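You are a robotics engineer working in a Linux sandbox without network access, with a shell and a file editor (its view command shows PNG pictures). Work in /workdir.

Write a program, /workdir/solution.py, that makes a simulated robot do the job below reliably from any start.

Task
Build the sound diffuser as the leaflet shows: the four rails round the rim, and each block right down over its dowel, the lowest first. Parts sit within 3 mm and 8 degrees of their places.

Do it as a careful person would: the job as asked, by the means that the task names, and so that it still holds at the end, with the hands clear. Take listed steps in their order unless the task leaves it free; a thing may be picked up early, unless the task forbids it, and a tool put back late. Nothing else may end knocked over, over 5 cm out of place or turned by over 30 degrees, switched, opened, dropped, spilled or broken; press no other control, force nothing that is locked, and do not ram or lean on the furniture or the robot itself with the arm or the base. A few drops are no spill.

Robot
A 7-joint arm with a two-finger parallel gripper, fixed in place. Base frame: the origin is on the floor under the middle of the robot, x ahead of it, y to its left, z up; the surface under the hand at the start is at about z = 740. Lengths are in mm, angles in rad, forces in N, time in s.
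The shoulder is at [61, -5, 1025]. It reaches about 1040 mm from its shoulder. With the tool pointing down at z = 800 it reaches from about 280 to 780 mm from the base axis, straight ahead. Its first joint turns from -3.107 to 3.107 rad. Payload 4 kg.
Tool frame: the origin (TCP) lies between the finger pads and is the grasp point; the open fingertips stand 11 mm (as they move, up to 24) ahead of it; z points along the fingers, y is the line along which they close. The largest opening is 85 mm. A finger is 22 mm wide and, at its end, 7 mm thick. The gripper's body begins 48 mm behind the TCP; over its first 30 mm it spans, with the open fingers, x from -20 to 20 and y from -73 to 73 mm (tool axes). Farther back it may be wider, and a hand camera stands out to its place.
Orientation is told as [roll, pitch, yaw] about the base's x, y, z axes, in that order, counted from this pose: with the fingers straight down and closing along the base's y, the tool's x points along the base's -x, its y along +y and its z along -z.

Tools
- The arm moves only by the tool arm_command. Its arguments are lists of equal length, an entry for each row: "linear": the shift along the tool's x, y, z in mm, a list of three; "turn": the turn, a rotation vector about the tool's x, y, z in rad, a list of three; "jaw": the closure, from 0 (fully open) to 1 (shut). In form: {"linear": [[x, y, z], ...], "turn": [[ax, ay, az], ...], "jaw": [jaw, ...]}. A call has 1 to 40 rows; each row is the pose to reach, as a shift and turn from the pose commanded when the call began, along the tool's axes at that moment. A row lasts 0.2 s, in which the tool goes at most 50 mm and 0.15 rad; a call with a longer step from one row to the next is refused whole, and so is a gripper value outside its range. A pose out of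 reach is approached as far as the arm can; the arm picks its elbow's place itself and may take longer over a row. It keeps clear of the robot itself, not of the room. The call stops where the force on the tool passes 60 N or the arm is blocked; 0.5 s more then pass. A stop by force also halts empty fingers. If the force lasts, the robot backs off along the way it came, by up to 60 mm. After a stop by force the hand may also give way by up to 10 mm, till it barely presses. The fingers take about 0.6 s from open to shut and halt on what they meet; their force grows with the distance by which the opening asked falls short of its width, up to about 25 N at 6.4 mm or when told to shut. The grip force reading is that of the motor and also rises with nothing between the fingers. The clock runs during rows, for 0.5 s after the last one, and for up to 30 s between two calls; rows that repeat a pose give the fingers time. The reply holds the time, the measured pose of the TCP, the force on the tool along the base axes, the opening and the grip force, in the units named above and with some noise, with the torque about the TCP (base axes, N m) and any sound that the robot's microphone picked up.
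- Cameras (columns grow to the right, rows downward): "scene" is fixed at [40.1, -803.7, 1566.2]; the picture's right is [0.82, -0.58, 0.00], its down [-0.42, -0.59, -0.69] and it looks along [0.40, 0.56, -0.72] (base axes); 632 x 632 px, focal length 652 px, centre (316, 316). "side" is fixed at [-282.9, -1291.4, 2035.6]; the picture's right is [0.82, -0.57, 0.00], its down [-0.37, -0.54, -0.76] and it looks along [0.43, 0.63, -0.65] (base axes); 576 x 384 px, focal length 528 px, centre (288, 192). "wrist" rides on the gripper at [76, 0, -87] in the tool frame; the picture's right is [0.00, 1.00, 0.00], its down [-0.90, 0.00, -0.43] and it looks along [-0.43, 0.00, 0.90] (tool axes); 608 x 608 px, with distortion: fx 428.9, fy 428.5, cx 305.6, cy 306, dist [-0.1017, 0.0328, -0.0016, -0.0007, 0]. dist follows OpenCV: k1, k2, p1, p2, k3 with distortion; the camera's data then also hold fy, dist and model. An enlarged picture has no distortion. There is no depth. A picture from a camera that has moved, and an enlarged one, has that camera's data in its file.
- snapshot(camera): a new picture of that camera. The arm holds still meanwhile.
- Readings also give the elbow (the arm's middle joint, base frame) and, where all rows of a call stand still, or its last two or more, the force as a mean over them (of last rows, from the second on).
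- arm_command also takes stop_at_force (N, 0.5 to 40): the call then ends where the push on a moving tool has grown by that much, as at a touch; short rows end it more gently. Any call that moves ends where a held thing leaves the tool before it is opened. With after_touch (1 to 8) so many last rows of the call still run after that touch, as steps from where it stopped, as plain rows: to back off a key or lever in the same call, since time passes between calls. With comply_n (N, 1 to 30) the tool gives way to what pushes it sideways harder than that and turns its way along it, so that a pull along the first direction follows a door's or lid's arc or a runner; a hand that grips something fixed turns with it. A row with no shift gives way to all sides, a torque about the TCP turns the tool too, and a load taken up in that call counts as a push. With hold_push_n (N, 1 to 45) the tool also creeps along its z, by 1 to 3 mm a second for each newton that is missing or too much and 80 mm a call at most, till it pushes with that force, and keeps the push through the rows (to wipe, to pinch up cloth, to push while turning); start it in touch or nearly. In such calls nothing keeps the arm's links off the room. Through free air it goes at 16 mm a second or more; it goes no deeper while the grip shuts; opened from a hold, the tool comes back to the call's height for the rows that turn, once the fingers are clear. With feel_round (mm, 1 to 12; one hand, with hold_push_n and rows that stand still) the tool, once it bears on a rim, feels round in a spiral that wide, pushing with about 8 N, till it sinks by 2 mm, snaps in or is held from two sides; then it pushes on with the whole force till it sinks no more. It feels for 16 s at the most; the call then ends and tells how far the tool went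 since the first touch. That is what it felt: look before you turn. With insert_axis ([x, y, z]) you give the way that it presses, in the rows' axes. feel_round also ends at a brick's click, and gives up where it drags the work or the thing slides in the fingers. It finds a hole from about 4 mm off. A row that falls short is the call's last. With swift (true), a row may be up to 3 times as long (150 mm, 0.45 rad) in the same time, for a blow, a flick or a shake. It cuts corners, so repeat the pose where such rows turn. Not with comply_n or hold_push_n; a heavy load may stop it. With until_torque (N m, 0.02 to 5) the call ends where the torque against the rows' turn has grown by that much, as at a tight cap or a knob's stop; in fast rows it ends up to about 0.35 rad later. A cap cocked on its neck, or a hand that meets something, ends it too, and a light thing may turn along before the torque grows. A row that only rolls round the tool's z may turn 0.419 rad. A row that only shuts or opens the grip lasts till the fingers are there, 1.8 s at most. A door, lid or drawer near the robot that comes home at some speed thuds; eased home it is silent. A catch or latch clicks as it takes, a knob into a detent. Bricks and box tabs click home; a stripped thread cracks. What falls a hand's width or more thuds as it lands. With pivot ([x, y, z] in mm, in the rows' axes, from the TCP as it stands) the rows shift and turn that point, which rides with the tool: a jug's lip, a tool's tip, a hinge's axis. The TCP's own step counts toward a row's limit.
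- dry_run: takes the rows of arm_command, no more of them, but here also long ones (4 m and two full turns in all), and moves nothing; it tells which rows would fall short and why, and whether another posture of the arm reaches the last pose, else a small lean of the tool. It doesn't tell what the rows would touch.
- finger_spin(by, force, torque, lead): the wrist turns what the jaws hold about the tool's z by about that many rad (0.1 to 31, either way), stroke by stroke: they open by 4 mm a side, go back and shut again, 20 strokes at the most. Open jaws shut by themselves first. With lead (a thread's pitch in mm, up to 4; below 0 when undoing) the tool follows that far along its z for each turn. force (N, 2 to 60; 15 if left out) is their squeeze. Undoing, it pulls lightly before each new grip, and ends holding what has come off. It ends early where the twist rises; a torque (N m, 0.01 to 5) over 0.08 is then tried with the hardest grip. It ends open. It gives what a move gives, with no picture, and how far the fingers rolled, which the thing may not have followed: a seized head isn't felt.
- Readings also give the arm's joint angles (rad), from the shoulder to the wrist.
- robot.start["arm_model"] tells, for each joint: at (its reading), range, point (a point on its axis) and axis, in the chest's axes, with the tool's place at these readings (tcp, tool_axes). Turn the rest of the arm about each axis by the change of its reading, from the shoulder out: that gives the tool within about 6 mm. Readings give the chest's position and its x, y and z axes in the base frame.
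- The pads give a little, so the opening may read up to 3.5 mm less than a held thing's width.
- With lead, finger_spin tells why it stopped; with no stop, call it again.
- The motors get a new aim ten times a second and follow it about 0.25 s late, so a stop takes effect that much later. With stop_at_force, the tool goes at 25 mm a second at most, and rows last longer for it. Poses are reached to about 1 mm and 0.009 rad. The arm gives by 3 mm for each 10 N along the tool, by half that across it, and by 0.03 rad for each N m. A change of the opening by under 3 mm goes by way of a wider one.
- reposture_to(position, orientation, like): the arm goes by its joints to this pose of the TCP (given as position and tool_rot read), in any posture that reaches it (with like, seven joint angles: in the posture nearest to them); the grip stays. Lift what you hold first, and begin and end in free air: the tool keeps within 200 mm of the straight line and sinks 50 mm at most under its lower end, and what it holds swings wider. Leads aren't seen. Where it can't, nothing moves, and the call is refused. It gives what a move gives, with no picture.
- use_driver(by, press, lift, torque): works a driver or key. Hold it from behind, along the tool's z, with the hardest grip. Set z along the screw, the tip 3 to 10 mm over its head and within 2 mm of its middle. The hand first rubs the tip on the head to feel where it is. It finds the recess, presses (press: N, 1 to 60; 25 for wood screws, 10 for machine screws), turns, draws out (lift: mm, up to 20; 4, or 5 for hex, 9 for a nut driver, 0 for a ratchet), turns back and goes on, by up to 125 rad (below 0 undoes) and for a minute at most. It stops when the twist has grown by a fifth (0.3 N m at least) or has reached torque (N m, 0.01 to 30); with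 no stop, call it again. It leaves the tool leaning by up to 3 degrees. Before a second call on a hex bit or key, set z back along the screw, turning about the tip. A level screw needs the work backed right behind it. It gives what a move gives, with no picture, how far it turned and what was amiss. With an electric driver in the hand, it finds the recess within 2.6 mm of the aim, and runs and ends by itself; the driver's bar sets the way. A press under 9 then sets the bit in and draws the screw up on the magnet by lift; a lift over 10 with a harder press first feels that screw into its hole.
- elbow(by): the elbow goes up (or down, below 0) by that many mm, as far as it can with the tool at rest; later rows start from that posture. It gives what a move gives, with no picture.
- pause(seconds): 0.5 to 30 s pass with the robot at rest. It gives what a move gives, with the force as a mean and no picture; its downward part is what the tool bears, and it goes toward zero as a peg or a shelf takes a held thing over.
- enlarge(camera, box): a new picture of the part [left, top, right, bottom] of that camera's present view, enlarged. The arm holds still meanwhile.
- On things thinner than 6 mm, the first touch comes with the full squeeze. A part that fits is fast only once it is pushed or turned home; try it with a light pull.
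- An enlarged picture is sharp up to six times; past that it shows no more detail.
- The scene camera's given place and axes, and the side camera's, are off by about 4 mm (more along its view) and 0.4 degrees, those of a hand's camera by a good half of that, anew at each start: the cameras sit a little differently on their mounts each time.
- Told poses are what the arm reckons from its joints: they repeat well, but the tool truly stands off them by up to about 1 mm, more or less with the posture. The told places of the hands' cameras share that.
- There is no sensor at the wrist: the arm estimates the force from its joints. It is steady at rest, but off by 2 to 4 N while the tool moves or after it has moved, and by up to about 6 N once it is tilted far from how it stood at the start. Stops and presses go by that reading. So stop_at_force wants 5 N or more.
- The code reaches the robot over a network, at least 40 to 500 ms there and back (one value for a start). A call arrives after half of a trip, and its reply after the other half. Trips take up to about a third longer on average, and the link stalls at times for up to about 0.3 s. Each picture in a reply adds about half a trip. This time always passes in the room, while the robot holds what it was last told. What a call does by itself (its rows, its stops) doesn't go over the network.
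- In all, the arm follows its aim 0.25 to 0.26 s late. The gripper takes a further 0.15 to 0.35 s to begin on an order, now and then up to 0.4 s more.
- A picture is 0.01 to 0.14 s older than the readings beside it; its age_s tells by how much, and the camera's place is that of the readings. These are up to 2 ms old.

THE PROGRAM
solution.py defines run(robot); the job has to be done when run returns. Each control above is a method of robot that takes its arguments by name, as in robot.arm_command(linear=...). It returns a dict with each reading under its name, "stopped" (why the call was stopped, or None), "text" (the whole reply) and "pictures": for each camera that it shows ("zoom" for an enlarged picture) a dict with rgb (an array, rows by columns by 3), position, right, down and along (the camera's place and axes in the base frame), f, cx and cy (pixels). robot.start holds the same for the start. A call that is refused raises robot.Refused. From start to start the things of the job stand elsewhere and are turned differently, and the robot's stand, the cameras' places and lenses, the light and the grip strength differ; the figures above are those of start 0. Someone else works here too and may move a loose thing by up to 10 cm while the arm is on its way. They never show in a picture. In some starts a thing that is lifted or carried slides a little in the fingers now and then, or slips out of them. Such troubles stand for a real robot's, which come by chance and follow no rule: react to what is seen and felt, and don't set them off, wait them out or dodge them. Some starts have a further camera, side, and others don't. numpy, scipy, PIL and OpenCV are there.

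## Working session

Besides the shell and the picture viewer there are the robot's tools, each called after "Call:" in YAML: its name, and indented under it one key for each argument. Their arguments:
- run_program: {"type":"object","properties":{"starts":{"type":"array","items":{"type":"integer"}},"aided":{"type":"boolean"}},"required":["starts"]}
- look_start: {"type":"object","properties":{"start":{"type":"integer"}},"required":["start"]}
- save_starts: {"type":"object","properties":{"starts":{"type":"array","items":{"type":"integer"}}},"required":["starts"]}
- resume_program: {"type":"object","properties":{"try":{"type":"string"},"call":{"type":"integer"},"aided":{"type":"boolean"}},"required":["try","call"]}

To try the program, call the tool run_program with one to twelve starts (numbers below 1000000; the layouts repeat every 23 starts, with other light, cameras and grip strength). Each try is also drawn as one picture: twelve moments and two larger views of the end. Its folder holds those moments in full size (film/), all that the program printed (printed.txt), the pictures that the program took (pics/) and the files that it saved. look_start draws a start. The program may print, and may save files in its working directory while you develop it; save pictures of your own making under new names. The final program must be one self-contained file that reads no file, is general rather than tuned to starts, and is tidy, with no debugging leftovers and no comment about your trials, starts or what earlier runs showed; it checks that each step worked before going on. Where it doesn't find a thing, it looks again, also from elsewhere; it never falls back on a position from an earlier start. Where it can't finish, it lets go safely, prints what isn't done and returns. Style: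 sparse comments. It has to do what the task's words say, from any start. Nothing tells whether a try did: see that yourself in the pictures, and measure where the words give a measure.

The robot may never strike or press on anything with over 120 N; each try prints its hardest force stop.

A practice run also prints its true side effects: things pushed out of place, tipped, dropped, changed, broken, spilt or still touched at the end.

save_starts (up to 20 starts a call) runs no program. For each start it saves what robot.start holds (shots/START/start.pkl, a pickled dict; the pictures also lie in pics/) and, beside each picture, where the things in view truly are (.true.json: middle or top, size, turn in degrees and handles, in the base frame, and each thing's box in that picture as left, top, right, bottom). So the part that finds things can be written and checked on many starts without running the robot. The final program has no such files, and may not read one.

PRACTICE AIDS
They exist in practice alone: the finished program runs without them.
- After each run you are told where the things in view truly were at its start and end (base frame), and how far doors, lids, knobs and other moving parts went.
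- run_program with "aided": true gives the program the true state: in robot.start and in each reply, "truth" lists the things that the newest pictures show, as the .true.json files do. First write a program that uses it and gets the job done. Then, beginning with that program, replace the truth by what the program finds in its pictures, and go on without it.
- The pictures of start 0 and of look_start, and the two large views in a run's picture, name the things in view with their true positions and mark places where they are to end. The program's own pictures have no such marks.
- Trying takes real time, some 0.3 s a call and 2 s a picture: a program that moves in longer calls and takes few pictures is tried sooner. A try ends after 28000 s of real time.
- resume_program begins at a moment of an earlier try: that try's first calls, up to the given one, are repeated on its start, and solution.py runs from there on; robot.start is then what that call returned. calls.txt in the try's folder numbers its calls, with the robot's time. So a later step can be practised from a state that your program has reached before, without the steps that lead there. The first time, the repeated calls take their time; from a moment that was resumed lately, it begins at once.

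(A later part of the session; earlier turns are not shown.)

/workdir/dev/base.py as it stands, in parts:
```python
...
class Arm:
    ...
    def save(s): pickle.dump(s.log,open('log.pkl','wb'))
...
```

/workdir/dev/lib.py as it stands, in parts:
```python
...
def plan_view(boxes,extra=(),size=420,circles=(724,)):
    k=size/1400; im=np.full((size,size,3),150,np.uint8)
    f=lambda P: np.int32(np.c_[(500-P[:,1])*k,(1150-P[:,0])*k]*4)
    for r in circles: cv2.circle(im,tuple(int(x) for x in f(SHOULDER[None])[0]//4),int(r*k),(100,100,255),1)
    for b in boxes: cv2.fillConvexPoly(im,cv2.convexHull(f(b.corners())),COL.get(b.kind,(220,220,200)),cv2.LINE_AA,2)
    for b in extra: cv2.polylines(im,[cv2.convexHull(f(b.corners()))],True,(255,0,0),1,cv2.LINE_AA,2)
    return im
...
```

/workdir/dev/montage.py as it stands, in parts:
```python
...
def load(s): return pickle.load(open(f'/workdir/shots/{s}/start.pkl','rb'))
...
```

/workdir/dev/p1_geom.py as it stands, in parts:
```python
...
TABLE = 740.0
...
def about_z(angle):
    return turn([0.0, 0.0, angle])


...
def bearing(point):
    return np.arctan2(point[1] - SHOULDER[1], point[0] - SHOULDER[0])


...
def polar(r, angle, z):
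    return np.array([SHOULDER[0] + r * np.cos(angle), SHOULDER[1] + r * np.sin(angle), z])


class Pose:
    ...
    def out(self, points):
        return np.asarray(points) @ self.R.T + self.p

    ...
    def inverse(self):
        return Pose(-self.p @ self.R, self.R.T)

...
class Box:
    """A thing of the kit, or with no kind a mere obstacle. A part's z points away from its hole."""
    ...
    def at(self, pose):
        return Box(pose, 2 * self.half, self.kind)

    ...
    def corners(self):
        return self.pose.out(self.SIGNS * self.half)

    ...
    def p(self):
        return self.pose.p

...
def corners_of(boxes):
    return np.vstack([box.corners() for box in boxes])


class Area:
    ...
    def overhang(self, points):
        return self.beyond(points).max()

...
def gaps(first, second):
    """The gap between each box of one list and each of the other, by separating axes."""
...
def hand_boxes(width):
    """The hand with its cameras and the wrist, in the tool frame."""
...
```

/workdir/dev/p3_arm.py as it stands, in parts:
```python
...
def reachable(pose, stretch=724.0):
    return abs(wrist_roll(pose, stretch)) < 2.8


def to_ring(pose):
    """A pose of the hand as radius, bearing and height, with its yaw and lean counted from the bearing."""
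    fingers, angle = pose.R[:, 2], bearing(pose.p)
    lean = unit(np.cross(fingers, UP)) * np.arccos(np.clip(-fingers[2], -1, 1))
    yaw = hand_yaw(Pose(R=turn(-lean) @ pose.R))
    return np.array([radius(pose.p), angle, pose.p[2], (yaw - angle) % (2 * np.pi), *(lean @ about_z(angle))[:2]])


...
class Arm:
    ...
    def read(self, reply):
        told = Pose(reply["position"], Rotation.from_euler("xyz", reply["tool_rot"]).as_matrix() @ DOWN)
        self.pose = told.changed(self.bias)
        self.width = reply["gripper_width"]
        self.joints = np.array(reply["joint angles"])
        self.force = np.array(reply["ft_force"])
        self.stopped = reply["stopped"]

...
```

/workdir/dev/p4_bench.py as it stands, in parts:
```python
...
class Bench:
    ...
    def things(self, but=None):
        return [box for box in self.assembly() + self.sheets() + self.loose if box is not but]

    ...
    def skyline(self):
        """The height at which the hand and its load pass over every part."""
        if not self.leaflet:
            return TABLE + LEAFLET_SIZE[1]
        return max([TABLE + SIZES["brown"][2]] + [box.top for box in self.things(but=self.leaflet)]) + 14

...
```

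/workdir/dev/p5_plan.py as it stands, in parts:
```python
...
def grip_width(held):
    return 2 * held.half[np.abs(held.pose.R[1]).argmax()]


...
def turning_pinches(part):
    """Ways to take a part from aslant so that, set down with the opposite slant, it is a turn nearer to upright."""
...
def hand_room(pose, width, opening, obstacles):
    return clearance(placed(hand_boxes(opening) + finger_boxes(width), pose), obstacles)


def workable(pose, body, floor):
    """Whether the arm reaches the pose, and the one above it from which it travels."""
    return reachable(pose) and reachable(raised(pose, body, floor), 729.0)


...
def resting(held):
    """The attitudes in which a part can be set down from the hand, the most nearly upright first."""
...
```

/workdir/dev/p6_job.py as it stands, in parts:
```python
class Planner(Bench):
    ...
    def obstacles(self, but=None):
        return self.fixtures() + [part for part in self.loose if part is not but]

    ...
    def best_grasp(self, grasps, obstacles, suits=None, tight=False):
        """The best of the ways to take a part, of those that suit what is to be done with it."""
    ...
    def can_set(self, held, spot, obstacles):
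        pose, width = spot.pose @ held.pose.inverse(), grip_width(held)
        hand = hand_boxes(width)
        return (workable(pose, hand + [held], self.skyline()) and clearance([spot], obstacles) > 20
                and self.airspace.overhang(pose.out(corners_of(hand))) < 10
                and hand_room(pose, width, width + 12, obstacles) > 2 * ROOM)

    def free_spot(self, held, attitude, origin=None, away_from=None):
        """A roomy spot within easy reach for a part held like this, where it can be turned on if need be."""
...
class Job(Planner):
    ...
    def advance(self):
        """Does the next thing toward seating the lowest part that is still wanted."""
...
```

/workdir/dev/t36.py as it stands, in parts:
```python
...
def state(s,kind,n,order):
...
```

```bash
cd /workdir; cat dev/p6_job.py
```

```text
class Planner(Bench):
    def __init__(self, robot):
        super().__init__(robot)
        self.mishaps = []  # poses of the hand at which a step failed

    def fixtures(self):
        """The assembly and the leaflet, with the space that it leans over."""
        x, y, _ = self.leaflet.p
        away = about_z(self.leaflet.pose.yaw)
        stand = Box(Pose((x, y, TABLE + 60) + away @ (60, 0, 0), away), (120, LEAFLET_SIZE[0], 120))
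        return self.assembly() + [self.leaflet, stand]

    def obstacles(self, but=None):
        return self.fixtures() + [part for part in self.loose if part is not but]

    def dowels(self):
        return [Box(Pose(foot + UP * DOWEL_HEIGHT / 2, self.board.pose.R), (7, 7, DOWEL_HEIGHT))
                for foot in self.bare_dowels()]

    def unease(self, pose):
        """A cost for nearing the wrist's limit, and for repeating what has failed."""
        repeats = sum(norm(pose.p - other.p) < 12 and norm(turn_of(pose.R @ other.R.T)) < 0.2 for other in self.mishaps)
        return max(0.0, abs(wrist_roll(pose)) - 2.3) + 4 * repeats

    def seats(self, held, but=None):
        """Ways to bring a part held like this to a place: cost, quarter and the tool's pose."""
        found, width = [], grip_width(held)
        body, obstacles, dowels = hand_boxes(width) + [held], self.obstacles(but), self.dowels()
        for kind, quarter in self.open_places([held.kind]):
            place = place_on(self.board, kind, quarter)
            if clearance([place], [part for part in self.loose if part is not but]) < 0.5:
                continue
            for pose in spins(place):
                pose = pose @ held.pose.inverse()
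                if workable(pose, body, self.skyline()) and reachable(pose.shifted(40 * UP), 720.0):
                    room = min(hand_room(pose, width, width + 6, obstacles) - 1,
                               hand_room(pose, width, width + 6, dowels) + 1)
                    if room > ROOM - 1:
                        outward = unit(pose.p - self.board.p)[:2] @ pose.R[:2, 0]
                        cost = crowding(room + 3) - 0.4 * outward - radius(pose.p) / 200 + self.unease(pose)
                        found.append((cost, quarter, pose))
        return found

    def best_grasp(self, grasps, obstacles, suits=None, tight=False):
        """The best of the ways to take a part, of those that suit what is to be done with it."""
        grasps = sorted(grasps, key=lambda grasp: grasp.cost)
        if grasps and clearance([grasps[0].part], [self.board]) < 40:
            obstacles = obstacles + self.dowels()
        best = None
        least, margins = (TIGHT_ROOM, (9, 5)) if tight else (ROOM, (16, 9))
        for grasp in grasps:
            if best and grasp.cost >= best.cost:
                break
            pose, width = grasp.pose, grasp.width
            hand = hand_boxes(width + 9)
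            if not workable(pose, hand + [grasp.held], self.skyline()) or lowest(placed(hand, pose)) < TABLE + 5 \
                    or clearance(hand, [grasp.held]) < 4:
                continue
            rooms = {margin: hand_room(pose, width, width + margin, obstacles) for margin in margins}
            margin = min(rooms, key=lambda m: (rooms[m] < least, crowding(rooms[m]) - m / 7))
            grasp.opening, grasp.room = width + margin, least
            grasp.cost += crowding(rooms[margin]) + (margin < 16) + self.unease(pose)
            grasp.cost += self.airspace.beyond(pose.out(corners_of(hand))).mean() / 2
            if rooms[margin] > least and not (best and grasp.cost >= best.cost) and (not suits or suits(grasp)):
                best = grasp
        return best

    def seating_grasp(self, part, origin=None):
        """The best way to take a part that lets it go straight to a place; origin is where it stands now."""
        origin = origin or part
        return self.best_grasp(pinches(part) if part.upright else [], self.obstacles(but=origin),
                               lambda grasp: in_sight(grasp.held, grasp.width) and self.seats(grasp.held, origin))

    def can_set(self, held, spot, obstacles):
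        pose, width = spot.pose @ held.pose.inverse(), grip_width(held)
        hand = hand_boxes(width)
        return (workable(pose, hand + [held], self.skyline()) and clearance([spot], obstacles) > 20
                and self.airspace.overhang(pose.out(corners_of(hand))) < 10
                and hand_room(pose, width, width + 12, obstacles) > 2 * ROOM)

    def free_spot(self, held, attitude, origin=None, away_from=None):
        """A roomy spot within easy reach for a part held like this, where it can be turned on if need be."""
        obstacles = self.obstacles(but=origin)
        height = np.abs(attitude[2]) @ held.half
        spots = [held.at(Pose(polar(r, angle, TABLE + height), about_z(angle + yaw) @ attitude))
                 for r in range(380, 700, 35) for angle in bearing(self.board.p) + np.arange(-1.2, 1.21, 0.08)
                 for yaw in np.arange(8) * np.pi / 4]
        spots = [spot for spot in spots if not self.ground.overhang(spot.corners())]
        room = gaps(spots, obstacles).min(1)
        merit = np.minimum(room, 70) - 100 * (room < 22) - np.array([abs(radius(spot.p) - 520) / 10 for spot in spots])
        if origin and origin.upright:
            merit -= 100 * (gaps(spots, [origin])[:, 0] < 15)
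        if away_from:
            merit += 0.5 * np.minimum(gaps(spots, [away_from])[:, 0], 260)
        usable = (spots[k] for k in np.argsort(-merit)[:600] if self.can_set(held, spots[k], obstacles))
        usable = list(itertools.islice(usable, 60)) if turns_left(held.kind, attitude[2]) else usable
        for spot in usable:
            if spot.upright or self.best_grasp(turning_pinches(spot), obstacles):
                return spot
        return None

    def plan_shift(self, part, away_from=None, tight=False):
        """A grasp and a spot for setting a part down elsewhere, nearer to upright if it isn't."""
        obstacles, spots = self.obstacles(but=part), {}

        def spot_for(grasp):
            key = tuple(np.round(grasp.held.pose.R, 1).ravel())
            if key not in spots:
                spots[key] = self.free_spot(grasp.held, resting(grasp.held)[0], part, away_from)
            return spots[key] if spots[key] and self.can_set(grasp.held, spots[key], obstacles) else None

        if tight:
            grasp = self.best_grasp(tight_pinches(part), obstacles, spot_for, tight)
        else:
            grasp = self.best_grasp(turning_pinches(part), obstacles, spot_for) or \
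                self.best_grasp(pinches(part), obstacles, spot_for)
        return grasp and (grasp, spot_for(grasp))

    def plan_drag(self, part):
        """A way for the fingertips, pressed on top of a part, that draws it into the open; and where it ends up."""
        obstacles, hand = self.obstacles(but=part) + self.dowels(), hand_boxes(HOOK)
        beside = [box for box in obstacles if box.top > part.bottom + 2]
        now, options = gaps([part], beside)[0], []
        for length, direction in itertools.product((12, 24, 40), Area.DIRECTIONS[::10]):
            steps = [part.at(part.pose.shifted(share * length * direction)) for share in (0.2, 0.5, 1.0)]
            gap = gaps(steps, beside)
            if (gap > np.minimum(now, 0) - 1).all() and gap[-1].min() > now.min() + 4 and self.far_off(steps[-1].p) < 30:
                options.append((min(gap[-1].min(), 30) - length / 8, direction, steps[-1]))
        for _, direction, result in sorted(options, key=lambda option: -option[0])[:12]:
            for ahead, yaw in itertools.product((0, 0.5 * part.half.min()), np.pi + np.arange(8) * np.pi / 4):
                spot = np.r_[(part.p + ahead * direction)[:2], part.top + 2 + fingertip(HOOK)]
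                start = Pose(spot, hand_axes(part.pose.yaw + yaw))
                way = [start, start.shifted(result.p - part.p)]
                if all(workable(pose, hand, self.skyline()) and not self.airspace.overhang(pose.out(corners_of(hand)))
                       and clearance(placed(hand, pose.shifted(-5 * UP)), obstacles) > 1 for pose in way):
                    return way, result
        return None

    def approaches(self, part):
        """Ways to get at a part if no loose thing were near: the room that each needs, and the pull if it is one."""
        fixtures, hand = self.fixtures(), hand_boxes(HOOK)
        grasp = self.best_grasp(pinches(part), fixtures)
        if grasp:
            yield placed(hand_boxes(grasp.opening), grasp.pose), None
        if part.kind == "rail" and part.top < TABLE + 25 and radius(part.p) > 680:
            for end in (-1, 1):
                way, swept, zone = [], [], []
                for pose, swung in pull_way(part, end, self.skyline()):
                    boxes = placed(hand, pose) + [swung] * (len(way) > 1)
                    if clearance(boxes, fixtures) < 8:
                        break
                    way, swept, zone = way + [pose], swept + [swung], zone + boxes
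                    if len(way) > 4 and self.best_grasp(pinches(swept[-3], PITCHES[:8]), fixtures):
                        break
                if len(way) > 4:
                    yield zone, (way, swept[-1])

    def blockers(self, zone, but):
        found = [part for part in self.loose if part is not but and clearance(zone, [part]) < 6]
        return sorted(found, key=lambda part: -part.top)


# ---------------------------------------------------------------- the job

TOUCH, PRESS, PUSH = 7.0, 8.0, 14.0  # N
RETRIES = ((0, 0), (0, 0), (0.8, 0), (-0.8, 0), (0, 0.8), (0, -0.8), (1, 1), (-1, -1), (1, -1), (-1, 1))  # tool x, y
MOST_MOVES, MOST_SETBACKS = 18, 5  # from one seated part to the next


class Job(Planner):
    def __init__(self, robot):
        super().__init__(robot)
        self.checked = False  # whether a search has just borne out what is known
        self.target = None  # the pose that the hand is making for

    def advance(self):
        """Does the next thing toward seating the lowest part that is still wanted."""
        kind = self.open_places()[0][0]
        parts = sorted((part for part in self.loose if part.kind == kind), key=lambda part: radius(part.p))
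        strays = self.blockers([Box(self.board.pose.shifted(70 * UP), (204, 204, 104))], None)
        for group in (strays, parts):
            grasps = [grasp for grasp in (self.seating_grasp(part) for part in group if part.kind == kind) if grasp]
            if grasps:
                return self.take(min(grasps, key=lambda grasp: grasp.cost)) and self.seat()
            for part in group:
                shift = self.plan_shift(part)
                if shift and (group is strays or not part.upright or self.seating_grasp(shift[1], part)):
                    return self.shift(*shift)
        if not parts:
            raise Trouble(f"no {kind} part can be found")
        return self.make_room(parts, strays)

    def shift_one(self, blockers, away_from):
        for blocker in blockers:
            shift = self.plan_shift(blocker, away_from)
            if shift:
                self.shift(*shift)
                return True
        return False

    def make_room(self, parts, strays):
        """Does something toward freeing one of the parts, when none can be brought to its place as things stand."""
        options = [(self.blockers(zone, part), part, pull) for part in parts for zone, pull in self.approaches(part)]
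        options.sort(key=lambda option: len(option[0]) + (len(option[2][0]) / 6 if option[2] else 0))
        for blockers, part, pull in options:
            if pull and not blockers:
                return self.pull(part, *pull)
            if self.shift_one(blockers, part):
                return None
        for part in strays + parts:
            if part in strays or clearance([part], self.fixtures()) < 25:
                shift = self.plan_shift(part, tight=True)
                drag = self.plan_drag(part)
                if drag and (not shift or part.bottom < TABLE + 3 and shift[0].cost > 5):
                    return self.pull(part, *drag, press=True)
                if shift:
                    return self.shift(*shift)
        places = [place_on(self.board, *key) for key in self.open_places([parts[0].kind])]
        for boxes, margin in ((places, 45), (parts, 100)):
            for box in boxes:
                if self.shift_one(self.blockers([Box(box.pose, 2 * (box.half + margin))], box), box):
                    return None
        raise Trouble(f"no {parts[0].kind} part can be taken")

    def shift(self, grasp, spot):
        if self.take(grasp):
            self.set_down(spot)

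    def undisturbed(self, part):
        """Looks whether the part and its surroundings are as thought; if not, finds out how they are."""
        axis = part.pose.R[:, 2]
        gone, come = self.compare([self.look()])
        trace("part", round(part.quality, 2))  # dev
        as_thought = part.quality > 0.25 if self.checked else part.quality > 0.5 and not gone and not come
        if as_thought and axis @ part.pose.R[:, 2] > 0.9:
            return True
        self.checked = not self.search(part.p)
        return False

    def descend(self, *path, step=8.0):
        """Goes over the first pose and down through them all, feeling its way."""
        if not self.arm.follow([over(path[0], self.arm.aim.p[2]), *path], step, TOUCH):
            raise Trouble("the hand was stopped on its way down")

    def take(self, grasp):
        arm, part = self.arm, grasp.part
        trace("take", part.kind, part.p, "ring", to_ring(grasp.pose), "held", grasp.held.p, "open", grasp.opening, round(grasp.cost, 1))  # dev

        def feasible():
            return self.undisturbed(part) and \
                hand_room(grasp.pose, grasp.width, grasp.opening, self.obstacles(but=part)) > grasp.room - 1.5

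        self.target, arm.jaw = grasp.pose, 0.0
        self.travel(grasp.above)
        if not feasible():
            return False
        arm.open_to(grasp.opening)
        self.descend(grasp.above)
        if not feasible():
            return False
        self.descend(grasp.above, grasp.pose, step=4.0)
        self.loose.remove(part)
        self.held, self.checked = grasp.held, False
        arm.open_to(0.0)
        if not (self.holding() and arm.rise(25.0, 6.0) and self.holding()):
            raise Trouble("the part did not come up in the fingers")
        return True

    def let_go(self):
        """Opens the fingers a little and lifts them off the part."""
        arm, part = self.arm, self.held.moved(self.arm.pose)
        arm.open_to(arm.width + 7)
        self.held = None
        arm.follow([raised(arm.aim, finger_boxes(arm.width), part.top + 15)], 6.0)
        return part

    def line_up(self, key):
        """Measures part and board in one picture; gives the hand's pose that seats it, and how far off it is now."""
        view = self.look()
        if not self.sight_held(view):
            raise Trouble("the part in the hand can't be made out")
        if not self.sight_board(view, place_on(self.board, *key).p):
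            raise Trouble("the board is not where it was")
        place, width = place_on(self.board, *key), grip_width(self.held)
        goal = min((pose @ self.held.pose.inverse() for pose in spins(place)),
                   key=lambda pose: norm(turn_of(pose.R @ self.target.R.T)))
        return goal, self.held.moved(view.tool).p - place.p, \
            reachable(goal, 730.0) and hand_room(goal, width, width + 6, self.obstacles()) > 0

    def seat(self):
        arm, kind = self.arm, self.held.kind
        seats = self.seats(self.held)
        if not seats:
            raise Trouble("the part can't reach a place as it is held")
        _, quarter, self.target = min(seats, key=lambda seat: seat[0])
        key = kind, quarter
        trace("seat", kind, quarter, to_ring(self.target))  # dev
        self.travel(self.target)
        goal, off, roomy = self.line_up(key)
        way = way_in(place_on(self.board, *key), list(self.seated.values()))
        if roomy:
            self.descend(goal.shifted(way[0] + UP))
            goal, off, roomy = self.line_up(key)
        for aside in RETRIES:
            if not roomy:
                raise Trouble("the part has slid too far in the fingers")
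            path = [goal.shifted(goal.R[:, :2] @ aside + offset) for offset in way[-2 if off[2] < DOWEL_HEIGHT + 2 else 0:]]
            arm.follow([over(arm.aim, path[0].p[2])] + path, 1.8, PUSH)
            goal, off, roomy = self.line_up(key)
            trace("reached", kind, aside, off, "by tool", arm.pose.p - goal.p)  # dev
            if off[2] < 2.6 and norm(off[:2]) < 9:
                break
        else:
            raise Trouble("the part does not go down")
        self.let_go()
        self.seated[key] = place_on(self.board, *key)
        view = self.look()
        found = self.sight_board(view, self.seated[key].p)
        part, seen, sureness = self.sitting(view, key)
        trace("seated", kind, place_on(self.board, *key).pose.into(part.p), round(wrap(part.pose.yaw - self.seated[key].pose.yaw) * 1000), round(seen, 2), round(sureness, 2))  # dev
        if found and sureness > 0.45:
            self.seated[key] = part
        else:
            self.review()
        if key not in self.seated:
            raise Trouble("the part does not sit right")
        return True

    def set_down(self, spot=None):
        """Sets the part down at a spot, or at another if that one turns out not to be free."""
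        arm = self.arm
        for attempt in range(3):
            spot = spot or next(filter(None, (self.free_spot(self.held, R) for R in resting(self.held))), None)
            if not spot:
                break
            self.target = spot.pose @ self.held.pose.inverse()
            trace("set down", spot.p, spot.pose.R[2], to_ring(self.target))  # dev
            self.travel(self.target)
            view = self.look()
            slack = 3.0 if self.sight_held(view) else 25.0
            self.take_stock([view])
            if self.can_set(self.held, spot, self.obstacles()):
                goal = spot.pose @ self.held.pose.inverse()
                if arm.follow([over(goal, arm.aim.p[2]), goal.shifted((slack + 5) * UP)], 8.0, TOUCH):
                    arm.follow([goal.shifted(-min(slack, 4.0) * UP)], 1.6, TOUCH)
                if arm.pose.p[2] > goal.p[2] + max(slack, 16.0) or not self.holding():
                    raise Trouble("the part did not get down to the table")
                self.let_go()
                self.loose.append(spot)
                return
            spot = None
        raise Trouble("there is no room on the table")

    def pull(self, part, way, result, press=False):
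        """Moves a part over the table with the fingertips, hooked behind it or pressed on its top."""
        arm, told = self.arm, part.p
        trace("pull", press, part.p, result.p, to_ring(way[0]), to_ring(way[-1]))  # dev
        self.target, arm.jaw = way[0], 0.0
        self.travel(way[0])
        if not self.undisturbed(part):
            return
        way = [pose.shifted(part.p - told) for pose in way]
        arm.open_to(HOOK)
        self.descend(way[0], step=5.0)
        if press:
            arm.follow([way[0]] * 6 + way[1:], 3.0, hold_push_n=PRESS)
            arm.forget()
        elif not arm.follow(way[1:], 4.0, 2 * TOUCH):
            self.mishaps.append(self.target)
        back = arm.aim.shifted(4 * UP if press else -6 * unit(way[-1].p - way[-2].p))
        arm.follow([back, raised(back, self.body(), part.top + 25)], 5.0)
        part.pose, self.checked, arm.jaw = result.pose, False, 0.0
        self.search(result.p)

    def clear_off(self):
        """Lifts the hand straight out of where it is, with the part if it still has it."""
        arm = self.arm
        arm.follow([arm.aim] * 3)
        if not self.holding():
            self.held = None
            if arm.jaw == 1 and arm.width > 5:
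                arm.open_to(arm.width + 7)
        arm.follow([raised(arm.aim, self.body(), self.skyline())], 8.0)
        if not self.holding():
            self.held = None
            arm.open_to(OPENING)

    def recover(self, spot, setbacks):
        """Frees the hand after a step that went wrong at a spot, and looks how things stand."""
        self.clear_off()
        if setbacks > (2 if self.held else 1):
            self.arm.home()
            self.clear_off()
        self.checked = False
        if self.held or norm((spot - self.board.p)[:2]) < 220:
            self.review()
        if self.held:
            self.set_down()
        self.search(spot)

    def build(self):
        """Works until a last look finds every place filled, or until nothing more comes of it."""
        self.survey()
        record = moves = setbacks = 0
        mishap = None
        while moves < MOST_MOVES and setbacks < MOST_SETBACKS:
            moves += 1
            try:
                if mishap is not None:
                    self.recover(mishap, setbacks)
                    mishap = None
                elif self.open_places():
                    self.advance()
                else:
                    self.review()
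                    if not self.open_places():
                        return
            except (Trouble, self.robot.Refused) as trouble:
                print(f"Setback: {trouble}.")
                trace("TROUBLE", trouble)  # dev
                setbacks += 1
                mishap = self.arm.pose.p if mishap is None else mishap
                self.mishaps += [self.target] if self.target else []
            if len(self.seated) > record:
                record, moves, setbacks = len(self.seated), 0, 0
        raise Trouble("nothing more comes of it")

    def withdraw(self):
        """Puts down what the hand still holds, and takes the hand clear."""
        arm = self.arm
        if self.held:
            self.clear_off()
        if self.held:
            try:
                self.set_down()
            except Trouble:
                arm.follow([over(arm.aim, TABLE)], 4.0, TOUCH)
                self.let_go()
        arm.follow([raised(arm.aim, self.body(), self.skyline() + 60)], 10.0)


def run(robot):
    job = Job(robot)
    try:
        job.build()
    except (Trouble, robot.Refused) as trouble:
        print(f"Stopped: {trouble}.")
        trace("Stopped", trouble)  # dev
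    finally:
        job.withdraw()
    keep(job, None)  # dev
    wanted = [f"{len(job.open_places([kind]))} x {kind}" for kind in STEPS if job.open_places([kind])]
    print("Not seated: " + ", ".join(wanted) + "." if wanted else "All 20 parts are seated.")
```

```bash
cd /workdir; cat dev/t37.py; cat dev/lib.py; cat dev/t7.py; cat dev/x_drop2.py; nproc
```

```text
exec(open('/workdir/dev/t36.py').read().split("if __name__=='__main__':\n    rng")[0])
D=pickle.load(open(f'/workdir/dev/drops{sys.argv[1]}.pkl','rb')); bad=[]
for i in ([int(a) for a in sys.argv[2:]] or range(len(D))):
    s,kind,n,order,pose=D[i]; b=state(s,kind,n,order); part=Box(Pose(*pose),kind=kind)
    b.loose=[p for p in b.loose if p.kind!=kind]+[part]
    t=time.time(); loc=b.board.pose.into(part.p); Rl=b.board.pose.R.T@part.pose.R
    try:
        for _ in range(7):
            if not any(p.kind==kind for p in b.loose): break
            b.advance()
        else: b.notes.append('LOOP')
    except Trouble as e: b.notes.append('TROUBLE')
    if b.notes and b.notes[-1] in('LOOP','TROUBLE'):
        bad.append(i)
    if len(sys.argv)>2: print('  ',[n[:8] for n in b.notes if n[:2] in ('TI','[D','[P','[m')])
    if i in bad or len(sys.argv)>2: print(i,s,kind,n,'at',loc[:2].round(),'bottom %.0f'%(part.bottom-TABLE),'up',part.pose.R[2].round(2),round(time.time()-t),len(b.notes),b.notes[-1],flush=True)
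print(len(bad),'of',len(D),*bad)
import glob, pickle, json, time, sys
def trace(*a,**k): pass
def keep(*a,**k): pass
for _f in sorted(glob.glob('/workdir/dev/p[0-9]_*.py')): exec(compile(open(_f).read(),_f,'exec'))
from PIL import Image
np.set_printoptions(suppress=True,precision=2,linewidth=160)
def draw(view,boxes,col=(0,255,0),im=None,k=1):
    if im is None: im=cv2.resize(view.rgb.astype(np.uint8),None,fx=k,fy=k,interpolation=cv2.INTER_CUBIC)
    for b in boxes:
        C=b.corners()
        for i in range(8):
            for j in range(i):
                if (Box.SIGNS[i]!=Box.SIGNS[j]).sum()==1:
                    P=C[i]+np.linspace(0,1,9)[:,None]*(C[j]-C[i])
                    P=P[view.pose.into(P)[:,2]>10]
                    if len(P)>1: cv2.polylines(im,[np.int32(((view.project(P)+.5)*k-.5)*4)],False,col,1,cv2.LINE_AA,2)
    return im
def sheet(ims,out,cols=3,size=None):
    size=size or ims[0].shape[0]
    ims=[cv2.resize(np.ascontiguousarray(i),(size,size),interpolation=cv2.INTER_AREA) for i in ims]
    while len(ims)%cols: ims.append(ims[0]*0)
    Image.fromarray(np.vstack([np.hstack(ims[i:i+cols]) for i in range(0,len(ims),cols)])).save(out)
def truth(s): return json.load(open(f'/workdir/shots/{s%23}/pics/000_scene.true.json'))['things']
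def logview(l,mount=Pose()):
    return View(l[2],mount,l[5] if 'wrist' in l[1] else None)
def unflat(f):
    if f is None: return None
    b=Box(Pose(f[0],f[1]),2*f[2],f[3]); b.quality=f[4]; return b
def rundir(s,n=None):
    return sorted(glob.glob(f'/workdir/runs/{n or "*"}_start{s}'))[-1]
def kept(d):
    out=[]
    with open(d+'/kept.pkl','rb') as f:
        while True:
            try: out.append(pickle.load(f))
            except EOFError: return out
def restore(st,cls=None):
    cls=cls or globals().get('Job',Bench)
    b=cls.__new__(cls); b.mishaps=[]; b.checked=False; b.target=None; b.arm=Arm.__new__(Arm); b.arm.width=st['width']; b.arm.pose=b.arm.aim=Pose(*st['pose'])
    b.mount=Pose(*st['mount']); b.grey=st['grey']; b.board=unflat(st['board']); b.leaflet=unflat(st['leaflet']); b.held=unflat(st['held'])
    b.loose=[unflat(x) for x in st['loose']]; b.seated={k:unflat(v) for k,v in st['seated'].items()}
    v=None
    if st['picture'] is not None:
        pic=dict(st['picture'],rgb=cv2.imdecode(st['picture']['rgb'],-1))
        v=View(pic,b.mount,st['width'],b.things()+([b.held.moved(b.arm.pose)] if b.held else []),b.grey)
    return b,v
COL=dict(rail=(200,160,80),white=(255,255,255),orange=(255,120,0),teal=(0,160,160),brown=(120,50,20),board=(40,40,40))
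def plan_view(boxes,extra=(),size=420,circles=(724,)):
    k=size/1400; im=np.full((size,size,3),150,np.uint8)
    f=lambda P: np.int32(np.c_[(500-P[:,1])*k,(1150-P[:,0])*k]*4)
    for r in circles: cv2.circle(im,tuple(int(x) for x in f(SHOULDER[None])[0]//4),int(r*k),(100,100,255),1)
    for b in boxes: cv2.fillConvexPoly(im,cv2.convexHull(f(b.corners())),COL.get(b.kind,(220,220,200)),cv2.LINE_AA,2)
    for b in extra: cv2.polylines(im,[cv2.convexHull(f(b.corners()))],True,(255,0,0),1,cv2.LINE_AA,2)
    return im
def layout(s,cls=None):
    L=[unflat(x) for x in pickle.load(open('/workdir/dev/layouts.pkl','rb'))[s]]
    cls=cls or globals().get('Job',Bench)
    b=cls.__new__(cls); b.mishaps=[]; b.checked=False; b.target=None; b.arm=Arm.__new__(Arm); b.arm.width=85; b.arm.pose=b.arm.aim=from_ring([450,0,1000,3,0,0])
    b.leaflet,b.board,b.loose,b.seated,b.held=L[0],L[1],L[2:],{},None
    return b
exec(open('/workdir/dev/lib.py').read())
class Sim(Job):
    def take(self,g):
        self.notes+=['TIGHT']*(g.room<ROOM); self.g=g; self.loose.remove(g.part); self.held=g.held
        tilt=np.degrees(np.arccos(min(1,-g.pose.R[2,2])))
        if tilt>20 or g.cost>4.5: self.notes.append(f'{g.part.kind[0]}{tilt:.0f}/{g.held.p[0]:.0f}/c{g.cost:.1f}')
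        self.check(g.pose,hand_boxes(g.opening)); self.arm.aim=raised(g.pose,hand_boxes(g.width)+[g.held],self.skyline())
        return True
    def check(self,goal,body):
        self.body=lambda: body
        try: self.path+=[(p,body) for p in route(self.arm.aim,goal,body,self.aloft,self.sheets())]; self.goals.append((goal,body))
        except Trouble: self.notes.append('NOROUTE%s%s'%(to_ring(self.arm.aim),to_ring(goal)))
        self.arm.aim=goal
    def seat(self):
        c,q,pose=min(self.seats(self.held),key=lambda x:x[0]); self.check(pose,hand_boxes(self.g.width)+[self.held])
        self.seated[self.held.kind,q]=place_on(self.board,self.held.kind,q); self.held=None
    def set_down(self,spot):
        pose=spot.pose@self.held.pose.inverse(); self.check(pose,hand_boxes(self.g.width)+[self.held])
        self.notes.append(f'[move {spot.kind} {radius(self.g.part.p):.0f}>{radius(spot.p):.0f} room {clearance([spot],self.things()):.0f} s{turns_left(spot.kind,spot.pose.R[2])} t{np.degrees(np.arccos(min(1,-pose.R[2,2]))):.0f}]'); self.loose.append(spot); self.held=None
    def pull(self,rail,way,result,press=False):
        self.check(way[0],hand_boxes(85)); self.arm.aim=way[-1]
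        self.notes.append(f'[{"DRAG" if press else "PULL"} {radius(rail.p):.0f}>{radius(result.p):.0f} d{norm(way[0].p-way[-1].p):.0f} a{np.degrees(wrap(rail.pose.yaw-result.pose.yaw)):.0f} tilt{np.degrees(np.arccos(-way[0].R[2,2])):.0f}]'); rail.pose=result.pose
EDGE=[625,600,610,600,628,605,615,610,600,590,605,630,625,615,595,635,600,625,620,615,595,625,615]
def prep(s):
    b=layout(s,Sim); b.notes=[]
    if s==15: b.leaflet=leaflet_box(650,-650,-.78)
    b.ground=Area(corners_of(b.things(but=b.leaflet))); b.path=[]; b.goals=[]
    b.airspace=Area(np.vstack([corners_of(b.things()),[polar(250, angle, TABLE) for angle in np.arange(12) * np.pi / 6]]))
    b.on_table=lambda x: not b.ground.overhang(x.corners())
    n=about_z(-np.pi/4 if s in (15,20) else 0)[:,1]; edge=n@b.board.p+EDGE[s]
    b.wall=lambda L: min([edge-(p.out(corners_of(body))@n).max() for p,body in L] or [999])
    return b
def play(b,kinds=STEPS):
    try:
      for kind in kinds:
        for _ in range(16):
            if not any(p.kind==kind for p in b.loose):
                for k in b.open_places([kind]): b.seated[k]=place_on(b.board,*k)
                break
            b.advance()
        else: b.notes.append('LOOP'); break
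    except Trouble as e: b.notes.append('TROUBLE '+str(e))
if __name__=='__main__':
  for s in [int(a) for a in sys.argv[1:]]:
    b=prep(s); t=time.time(); play(b)
    print(s,round(time.time()-t),'edge: path %.0f goals %.0f'%(b.wall(b.path),b.wall(b.goals)),*b.notes,flush=True)

import os as _os
_LIMIT = 4300
_seed = int(_os.getcwd().split("start")[-1].split("/")[0]) if "start" in _os.getcwd() else int(_tm.time())
_rng = np.random.default_rng(_seed)
# kind, how many of it are seated, phase (0 travel, 1 first descent, 2 way in), share
_todo = [(kind, int(n), int(_rng.choice([0, 1, 1, 2])), float(_rng.uniform(0.1, 0.8)))
         for kind in STEPS for n in sorted(_rng.choice(4, 1 if kind == "rail" else 2, replace=False))]
_state = {"job": None, "phase": None}
_send, _seat = Arm.send, Job.seat
def _seating(self):
    _state["job"] = self
    try: return _seat(self)
    finally: _state["job"] = None
def _dropping(self, rows, options):
    job = _state["job"]
    if job and job.held and _todo and len(rows) > 5:
        kind, n, phase, share = _todo[0]
        now = {TOUCH: 1, PUSH: 2}.get(options.get("stop_at_force"), 0 if norm((rows[-1].p - self.aim.p)[:2]) > 60 else -1)
        if STEPS.index(job.held.kind) > STEPS.index(kind): _todo.pop(0)
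        elif job.held.kind == kind and 4 - len(job.open_places([kind])) >= n and now >= phase:
            _todo.pop(0)
            if now == 0: share = 0.72 + 0.3 * share
            k = max(1, int(share * len(rows)))
            if now == 0:
                _send(self, rows[:max(1, k - 4)], options)
                self.jaw = 1 - (self.width + 8) / OPENING
                _send(self, rows[max(1, k - 4):k + 1], {})
            else:
                _send(self, rows[:k], options)
                self.jaw = 1 - (self.width + 6) / OPENING
            _send(self, [self.aim] * 3, {})
            trace("TROUBLE injected", kind, now, round(share, 2), self.pose.p)
            if now: _send(self, [self.aim.shifted(k * 8 * UP) for k in range(1, 6)], {})
            self.jaw = 1.0
            _send(self, [self.aim] * 3, {})
            return False
    return _send(self, rows, options)
Arm.send, Job.seat = _dropping, _seating
2
```

```bash
cd /workdir; (timeout 400 python3 dev/t37.py 1 50 30 > /tmp/a.txt 2>&1 &  timeout 400 python3 dev/t37.py 2 45 75 > /tmp/b.txt 2>&1; wait); sed -i 's/\[n\[:8\] for n/[n[:60] for n/' dev/t37.py; cat /tmp/a.txt /tmp/b.txt; cat dev/t36.py | head -40
```

```text
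   ['[move ra', '[move ra', '[move ra', '[move ra', '[move ra', '[move ra', '[move ra']
50 5 rail 1 at [-53. -97.] bottom 41 up [ 0. -0. -1.] 51 9 LOOP
   ['[move br', '[move te', '[DRAG 59', '[move br', '[move te', '[move ra', '[move ra']
30 3 rail 3 at [-123.   18.] bottom 0 up [-0.    0.99 -0.14] 29 9 LOOP
2 of 100 50 30
   ['TIGHT', '[move ra', '[move ra', '[move ra', '[move ra', '[move ra', '[move ra', '[move ra']
45 12 rail 2 at [  79. -135.] bottom 0 up [0.   0.87 0.49] 45 11 LOOP
   ['[move ra', '[move ra', '[move ra', '[move ra', '[move ra', '[move ra', '[move ra']
75 11 rail 3 at [92. 21.] bottom 23 up [-0.03 -0.94  0.33] 45 9 LOOP
2 of 100 45 75
exec(open('/workdir/dev/t7.py').read().split("if __name__")[0])
def sat(P,R,half,pb,Rb,hb):
    shape=(len(P),len(pb),3,3)
    A=np.broadcast_to(R.transpose(0,2,1)[:,None],shape); B=np.broadcast_to(Rb.transpose(0,2,1)[None],shape)
    mixed=np.cross(A[:,:,:,None],B[:,:,None]).reshape(shape[:2]+(9,3))
    axes=np.concatenate([A,B,np.where(norm(mixed)[...,None]>1e-3,unit(mixed),UP)],axis=2)
    apart=np.abs(np.einsum("abkx,abx->abk",axes,pb[None]-P[:,None]))
    reach=(np.abs(axes@R[:,None])*half).sum(-1)+(np.abs(axes@Rb[None])*hb[None,:,None]).sum(-1)
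    return (apart-reach).max(-1).min(1)
def settle(part,obst,rng):
    p,R=part.p,part.pose.R; L=max(part.half)
    for it in range(260):
        if it%10==0:
            near=[o for o,g in zip(obst,gaps([part.at(Pose(p,R))],obst)[0]) if g<35]; S=stack(near) if near else None
        size=(3.0,1.5,0.7)[it%3] if it<200 else 0.3
        d=rng.normal(size=(40,6))*size*np.r_[1,1,1,[1.3/L]*3]*rng.uniform(0,1,(40,6))**2; d[:,2]=-abs(d[:,2]); d[0]=(0,0,-size,0,0,0)
        P=p+d[:,:3]; Q=turn(d[:,3:])@R
        ok=P[:,2]-np.abs(Q[:,2])@part.half>=TABLE
        if S: ok&=sat(P,Q,part.half,*S)>=0
        gain=np.where(ok,-d[:,2]-0.25*np.hypot(d[:,0],d[:,1])*0-0.05*norm(d[:,:2])-0.02*L*norm(d[:,3:]),-1)
        k=gain.argmax()
        if gain[k]>0: p,R=P[k],Q[k]
    # flat things lie flat
    k=np.abs(R[2]).argmax()
    if abs(R[2,k])>0.997:
        up=R[:,k]*np.sign(R[2,k]); R2=turn(np.cross(up,UP))@R; low=p[2]-np.abs(R[2])@part.half; p=np.r_[p[:2],low+part.half[k]]; R=R2
    return part.at(Pose(p,R))
def state(s,kind,n,order):
    b=prep(s)
    for k in STEPS[:STEPS.index(kind)]:
        for q in range(4): b.seated[k,q]=place_on(b.board,k,q)
        b.loose=[p for p in b.loose if p.kind!=k]
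    mine=sorted([p for p in b.loose if p.kind==kind],key=lambda p:radius(p.p))
    for q in order[:n]: b.seated[kind,q]=place_on(b.board,kind,q)
    b.loose=[p for p in b.loose if p.kind!=kind]
    b.loose+=[p for p in mine[n+1:] if kind!='rail' or radius(p.p)<700]
    return b
if __name__=='__main__':
    rng=np.random.default_rng(int(sys.argv[1])); out=[]
    for i in range(int(sys.argv[2])):
```

```bash
cd /workdir; sed -i 's/for _ in range(7):/for _ in range(14):/' dev/t37.py; (timeout 500 python3 dev/t37.py 1 50 30 > /tmp/a.txt 2>&1 &  timeout 500 python3 dev/t37.py 2 45 75 > /tmp/b.txt 2>&1; wait); cat /tmp/a.txt /tmp/b.txt
```

```text
   ['[move rail 426>520 room 79 s1 t52]', '[move rail 520>520 room 72 s1 t0]', '[move rail 520>520 room 72 s1 t0]', '[move rail 520>520 room 72 s1 t0]', '[move rail 520>520 room 72 s1 t0]', '[move rail 520>520 room 72 s1 t0]', '[move rail 520>520 room 72 s1 t0]', '[move rail 520>520 room 72 s1 t0]', '[move rail 520>520 room 72 s1 t0]', '[move rail 520>520 room 72 s1 t0]', '[move rail 520>520 room 72 s1 t0]', '[move rail 520>520 room 72 s1 t0]', '[move rail 520>520 room 72 s1 t0]', '[move rail 520>520 room 72 s1 t0]']
50 5 rail 1 at [-53. -97.] bottom 41 up [ 0. -0. -1.] 106 16 LOOP
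   ['[move brown 715>485 room 70 s0 t7]', '[move teal 581>625 room 67 s0 t0]', '[DRAG 595>626 d40 a0 tilt0]', '[move brown 656>520 room 44 s0 t0]', '[move teal 604>660 room 22 s0 t0]', '[move rail 626>660 room 53 s2 t0]', '[move rail 660>625 room 74 s1 t45]', '[move rail 625>660 room 54 s0 t45]']
30 3 rail 3 at [-123.   18.] bottom 0 up [-0.    0.99 -0.14] 33 10 [move rail 625>660 room 54 s0 t45]
1 of 100 50
   ['TIGHT', '[move rail 517>590 room 74 s2 t0]', '[move rail 590>415 room 65 s1 t58]', '[move rail 415>520 room 75 s1 t0]', '[move rail 520>520 room 77 s1 t0]', '[move rail 520>520 room 75 s1 t0]', '[move rail 520>520 room 77 s1 t0]', '[move rail 520>520 room 75 s1 t0]', '[move rail 520>520 room 77 s1 t0]', '[move rail 520>520 room 75 s1 t0]', '[move rail 520>520 room 77 s1 t0]', '[move rail 520>520 room 75 s1 t0]', '[move rail 520>520 room 77 s1 t0]', '[move rail 520>520 room 75 s1 t0]', '[move rail 520>520 room 77 s1 t0]']
45 12 rail 2 at [  79. -135.] bottom 0 up [0.   0.87 0.49] 107 18 LOOP
   ['[move rail 538>660 room 66 s2 t0]', '[move rail 660>590 room 78 s1 t58]', '[move rail 590>485 room 70 s1 t7]', '[move rail 485>520 room 81 s1 t0]', '[move rail 520>520 room 81 s1 t0]', '[move rail 520>520 room 81 s1 t0]', '[move rail 520>520 room 81 s1 t0]', '[move rail 520>520 room 81 s1 t0]', '[move rail 520>520 room 81 s1 t0]', '[move rail 520>520 room 81 s1 t0]', '[move rail 520>520 room 81 s1 t0]', '[move rail 520>520 room 81 s1 t0]', '[move rail 520>520 room 81 s1 t0]', '[move rail 520>520 room 81 s1 t0]']
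75 11 rail 3 at [92. 21.] bottom 23 up [-0.03 -0.94  0.33] 100 16 LOOP
2 of 100 45 75
```

```bash
cd /workdir; cat > dev/t38.py <<'E'
exec(open('/workdir/dev/t36.py').read().split("if __name__=='__main__':\n    rng")[0])
D=pickle.load(open(f'/workdir/dev/drops{sys.argv[1]}.pkl','rb'))
s,kind,n,order,pose=D[int(sys.argv[2])]; b=state(s,kind,n,order); part=Box(Pose(*pose),kind=kind)
b.loose=[p for p in b.loose if p.kind!=kind]+[part]
for _ in range(int(sys.argv[3])): b.advance()
part=b.loose[-1]; print(b.notes, part.p, part.pose.R[2], b.skyline())
obs=b.obstacles(but=part)
for g in turning_pinches(part):
    ok=b.best_grasp([g],obs)
    if ok:
        rs=resting(g.held)
        sp=b.free_spot(g.held,rs[0],part)
        print(round(g.cost,1),to_ring(g.pose),g.held.p,[r[2] for r in rs], sp and (sp.p, b.can_set(g.held,sp,obs)))
E
timeout 300 python3 dev/t38.py 1 50 1
```

```text
['r38/-23/c0.8', '[move rail 426>520 room 79 s1 t52]'] [503.81 270.98 837.  ] [1. 0. 0.] 948.0
12.3 [520.39   0.59 884.79   1.53  -0.79   0.03] [-19.85   0.    47.86] [array([0., 0., 1.]), array([1., 0., 0.])] None
12.5 [520.39   0.59 909.79   1.53  -0.79   0.03] [-37.61   0.    65.45] [array([0., 0., 1.]), array([1., 0., 0.])] None
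13.3 [520.39   0.59 930.79   1.53  -0.79   0.03] [-52.53   0.    80.23] [array([0., 0., 1.]), array([1., 0., 0.])] None
14.5 [520.42   0.59 883.53   1.53  -0.9    0.04] [-23.46   0.    45.29] [array([0., 0., 1.]), array([1., 0., 0.])] None
14.7 [520.42   0.59 908.53   1.53  -0.9    0.04] [-43.04   0.    60.83] [array([0., 0., 1.]), array([1., 0., 0.])] None
15.6 [520.42   0.59 929.53   1.53  -0.9    0.04] [-59.49   0.    73.88] [array([0., 0., 1.]), array([1., 0., 0.])] None
16.7 [520.44   0.59 882.02   1.53  -1.02   0.04] [-27.12   0.    41.87] [array([0., 0., 1.]), array([1., 0., 0.])] None
16.9 [520.44   0.59 907.02   1.53  -1.02   0.04] [-48.42   0.    54.95] [array([0., 0., 1.]), array([1., 0., 0.])] None
17.7 [520.44   0.59 928.02   1.53  -1.02   0.04] [-66.32   0.    65.94] [array([0., 0., 1.]), array([1., 0., 0.])] None
8.9 [520.28   0.58 887.06   4.68  -0.55   0.02] [11.6   0.   51.61] [array([0., 0., 1.]), array([1., 0., 0.])] None
9.1 [520.28   0.58 912.06   4.68  -0.55   0.02] [24.66  0.   72.93] [array([0., 0., 1.]), array([1., 0., 0.])] None
10.0 [520.28   0.58 933.06   4.68  -0.55   0.02] [35.64  0.   90.83] [array([0., 0., 1.]), array([1., 0., 0.])] None
10.6 [520.34   0.58 886.01   4.68  -0.67   0.02] [15.76 -0.   50.04] [array([0., 0., 1.]), array([1., 0., 0.])] None
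10.8 [520.34   0.58 911.01   4.68  -0.67   0.02] [31.28 -0.   69.64] [array([0., 0., 1.]), array([1., 0., 0.])] None
11.7 [520.34   0.58 932.01   4.68  -0.67   0.02] [44.32 -0.   86.1 ] [array([0., 0., 1.]), array([1., 0., 0.])] None
12.3 [520.39   0.59 884.79   4.67  -0.79   0.03] [19.85  0.   47.86] [array([0., 0., 1.]), array([1., 0., 0.])] None
12.5 [520.39   0.59 909.79   4.67  -0.79   0.03] [37.61  0.   65.45] [array([0., 0., 1.]), array([1., 0., 0.])] None
13.3 [520.39   0.59 930.79   4.67  -0.79   0.03] [52.53  0.   80.23] [array([0., 0., 1.]), array([1., 0., 0.])] None
14.5 [520.42   0.59 883.53   4.67  -0.9    0.04] [23.46  0.   45.29] [array([0., 0., 1.]), array([1., 0., 0.])] None
14.7 [520.42   0.59 908.53   4.67  -0.9    0.04] [43.04  0.   60.83] [array([0., 0., 1.]), array([1., 0., 0.])] None
15.6 [520.42   0.59 929.53   4.67  -0.9    0.04] [59.49  0.   73.88] [array([0., 0., 1.]), array([1., 0., 0.])] None
16.6 [520.44   0.59 882.02   4.67  -1.02   0.04] [27.12  0.   41.87] [array([0., 0., 1.]), array([1., 0., 0.])] None
16.8 [520.44   0.59 907.02   4.67  -1.02   0.04] [48.42  0.   54.95] [array([0., 0., 1.]), array([1., 0., 0.])] None
17.7 [520.44   0.59 928.02   4.67  -1.02   0.04] [66.32  0.   65.94] [array([0., 0., 1.]), array([1., 0., 0.])] None
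```

```bash
cd /workdir; cat >> dev/t38.py <<'E'
gs=sorted([g for g in turning_pinches(part) if b.best_grasp([g],obs)],key=lambda g:g.cost)
for g in gs[:1]+gs[8:9]:
    held=g.held; attitude=resting(held)[0]; height=np.abs(attitude[2])@held.half
    spots = [held.at(Pose(polar(r, angle, TABLE + height), about_z(angle + yaw) @ attitude))
                 for r in range(380, 700, 35) for angle in bearing(b.board.p) + np.arange(-1.2, 1.21, 0.08)
                 for yaw in np.arange(8) * np.pi / 4]
    spots = [spot for spot in spots if not b.ground.overhang(spot.corners())]
    room=gaps(spots,obs).min(1); print(len(spots),(room>20).sum())
    for sp in [s for s,r in zip(spots,room) if r>20][:40]:
        pose, width = sp.pose @ held.pose.inverse(), grip_width(held); hand=hand_boxes(width)
        print(to_ring(pose), reachable(pose), workable(pose,hand+[held],b.skyline()), round(b.airspace.overhang(pose.out(corners_of(hand)))), round(hand_room(pose,width,width+12,obs)))
Image.fromarray(plan_view(b.things(),size=700)).save('view/m1.png')
E
timeout 300 python3 dev/t38.py 1 50 1 | tail -84
```

```text
16.8 [520.44   0.59 907.02   4.67  -1.02   0.04] [48.42  0.   54.95] [array([0., 0., 1.]), array([1., 0., 0.])] None
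17.7 [520.44   0.59 928.02   4.67  -1.02   0.04] [66.32  0.   65.94] [array([0., 0., 1.]), array([1., 0., 0.])] None
910 44
[605.06  -0.81 768.09   0.    -0.     1.02] False False 23 -22
[504.94  -0.81 768.09   3.14   0.    -1.02] False False 0 9
[557.25   0.48 768.09   1.48  -1.02   0.09] True True 247 55
[520.8    0.46 768.09   2.29  -0.77  -0.67] False False 105 2
[557.25   0.3  768.09   4.8    1.02   0.09] True True 0 -25
[591.46   0.33 768.09   5.56   0.68   0.76] False False 40 -19
[605.06   0.47 768.09   0.     0.     1.02] False False 160 88
[504.94   0.47 768.09   3.14   0.    -1.02] False False 0 -32
[640.06  -0.81 768.09   0.    -0.     1.02] False False 57 -13
[539.94  -0.81 768.09   3.14   0.    -1.02] False False 0 2
[555.73   0.37 768.09   2.29  -0.77  -0.67] False False 91 0
[626.4    0.25 768.09   5.55   0.68   0.76] False False 53 -56
[592.12   0.47 768.09   1.49  -1.02   0.09] True True 256 80
[555.73   0.45 768.09   2.29  -0.77  -0.67] False False 114 26
[592.12   0.3  768.09   4.8    1.02   0.09] True True 0 -58
[626.4    0.33 768.09   5.55   0.68   0.76] False False 75 1
[640.06   0.47 768.09   6.28   0.     1.02] False False 193 115
[539.94   0.47 768.09   3.14   0.    -1.02] False False 0 -19
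[675.06  -0.81 768.09   0.    -0.     1.02] False False 92 7
[574.94  -0.81 768.09   3.14  -0.    -1.02] False False 0 1
[590.66   0.37 768.09   2.3   -0.76  -0.68] False False 97 17
[661.35   0.25 768.09   5.55   0.68   0.76] False False 88 -29
[675.06   0.39 768.09   0.    -0.     1.02] False False 217 101
[661.35   0.44 768.09   0.73  -0.68   0.76] False False 254 129
[627.     0.47 768.09   1.49  -1.02   0.08] True True 265 104
[590.66   0.45 768.09   2.3   -0.76  -0.68] False False 123 47
[574.94   0.39 768.09   3.14  -0.    -1.02] False False 0 -22
[590.66   0.33 768.09   3.99   0.76  -0.68] False False 0 -37
[627.     0.31 768.09   4.79   1.02   0.08] True True 0 -32
[661.35   0.33 768.09   5.55   0.68   0.76] False False 110 21
[675.06   0.47 768.09   6.28   0.     1.02] False False 226 142
[574.94   0.47 768.09   3.14   0.    -1.02] False False 0 -5
[710.06  -0.81 768.09   0.    -0.     1.02] False False 127 24
[609.94  -0.81 768.09   3.14   0.    -1.02] False False 0 4
[661.9    0.3  768.09   1.5   -1.02   0.08] False False 181 57
[661.9    0.15 768.09   4.79   1.02   0.08] False False 0 -7
[661.9    0.38 768.09   1.5   -1.02   0.08] False False 230 106
[661.9    0.23 768.09   4.79   1.02   0.08] False False 0 -17
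[696.3    0.44 768.09   0.73  -0.68   0.76] False False 267 150
[625.6    0.33 768.09   3.98   0.76  -0.68] False False 0 -24
910 44
[482.21  -0.81 771.02   0.    -0.    -0.78] False False 0 29
[627.79  -0.81 771.02   3.14   0.     0.78] False False 3 -18
[559.75   0.26 771.02   1.7    0.77   0.1 ] True True 0 -25
[608.65   0.3  771.02   2.44   0.5    0.6 ] False False 27 -14
[559.75   0.52 771.02   4.58  -0.77   0.1 ] True True 227 71
[506.16   0.49 771.02   5.4   -0.61  -0.49] True True 95 13
[482.21   0.47 771.02   0.     0.    -0.78] False False 0 -4
[627.79   0.47 771.02   3.14  -0.     0.78] False False 141 105
[517.21  -0.81 771.02   0.    -0.    -0.78] False False 0 2
[662.79  -0.81 771.02   3.14   0.     0.78] False False 37 -3
[643.53   0.23 771.02   2.44   0.51   0.59] False False 37 -37
[540.99   0.4  771.02   5.4   -0.6   -0.5 ] True True 79 2
[594.47   0.27 771.02   1.69   0.77   0.1 ] True True 0 -37
[643.53   0.31 771.02   2.44   0.51   0.59] False False 62 -3
[594.47   0.51 771.02   4.59  -0.77   0.1 ] True True 236 95
[540.99   0.48 771.02   5.4   -0.6   -0.5 ] True True 104 27
[517.21   0.47 771.02   6.28   0.    -0.78] False False 0 -18
[662.79   0.47 771.02   3.14  -0.     0.78] False False 173 132
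[552.21  -0.81 771.02   0.    -0.    -0.78] False False 0 2
[697.79  -0.81 771.02   3.14   0.     0.78] False False 72 14
[678.42   0.23 771.02   2.43   0.51   0.59] False False 72 -40
[575.84   0.4  771.02   5.41  -0.6   -0.5 ] True True 85 21
[552.21   0.39 771.02   6.28  -0.    -0.78] False False 0 -19
[575.84   0.3  771.02   0.87   0.6   -0.5 ] True True 0 -31
[629.22   0.27 771.02   1.69   0.78   0.09] True True 0 -32
[678.42   0.31 771.02   2.43   0.51   0.59] False False 97 20
[697.79   0.39 771.02   3.14   0.     0.78] False False 197 107
[678.42   0.46 771.02   3.85  -0.51   0.59] False False 235 153
[629.22   0.5  771.02   4.6   -0.78   0.09] True True 246 120
[575.84   0.48 771.02   5.41  -0.6   -0.5 ] True True 112 52
[552.21   0.47 771.02   0.     0.    -0.78] False False 0 -18
[697.79   0.47 771.02   3.14  -0.     0.78] False False 207 160
[587.21  -0.81 771.02   0.    -0.    -0.78] False False 0 4
[732.79  -0.81 771.02   3.14   0.     0.78] False False 106 44
[664.     0.12 771.02   1.68   0.78   0.09] True False 0 -5
[664.     0.34 771.02   4.6   -0.78   0.09] True False 161 80
[664.     0.2  771.02   1.68   0.78   0.09] True False 0 -14
[664.     0.42 771.02   4.6   -0.78   0.09] True False 210 111
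[610.71   0.3  771.02   0.87   0.6   -0.5 ] True True 0 -28
[713.33   0.46 771.02   3.85  -0.51   0.59] False False 248 173
```

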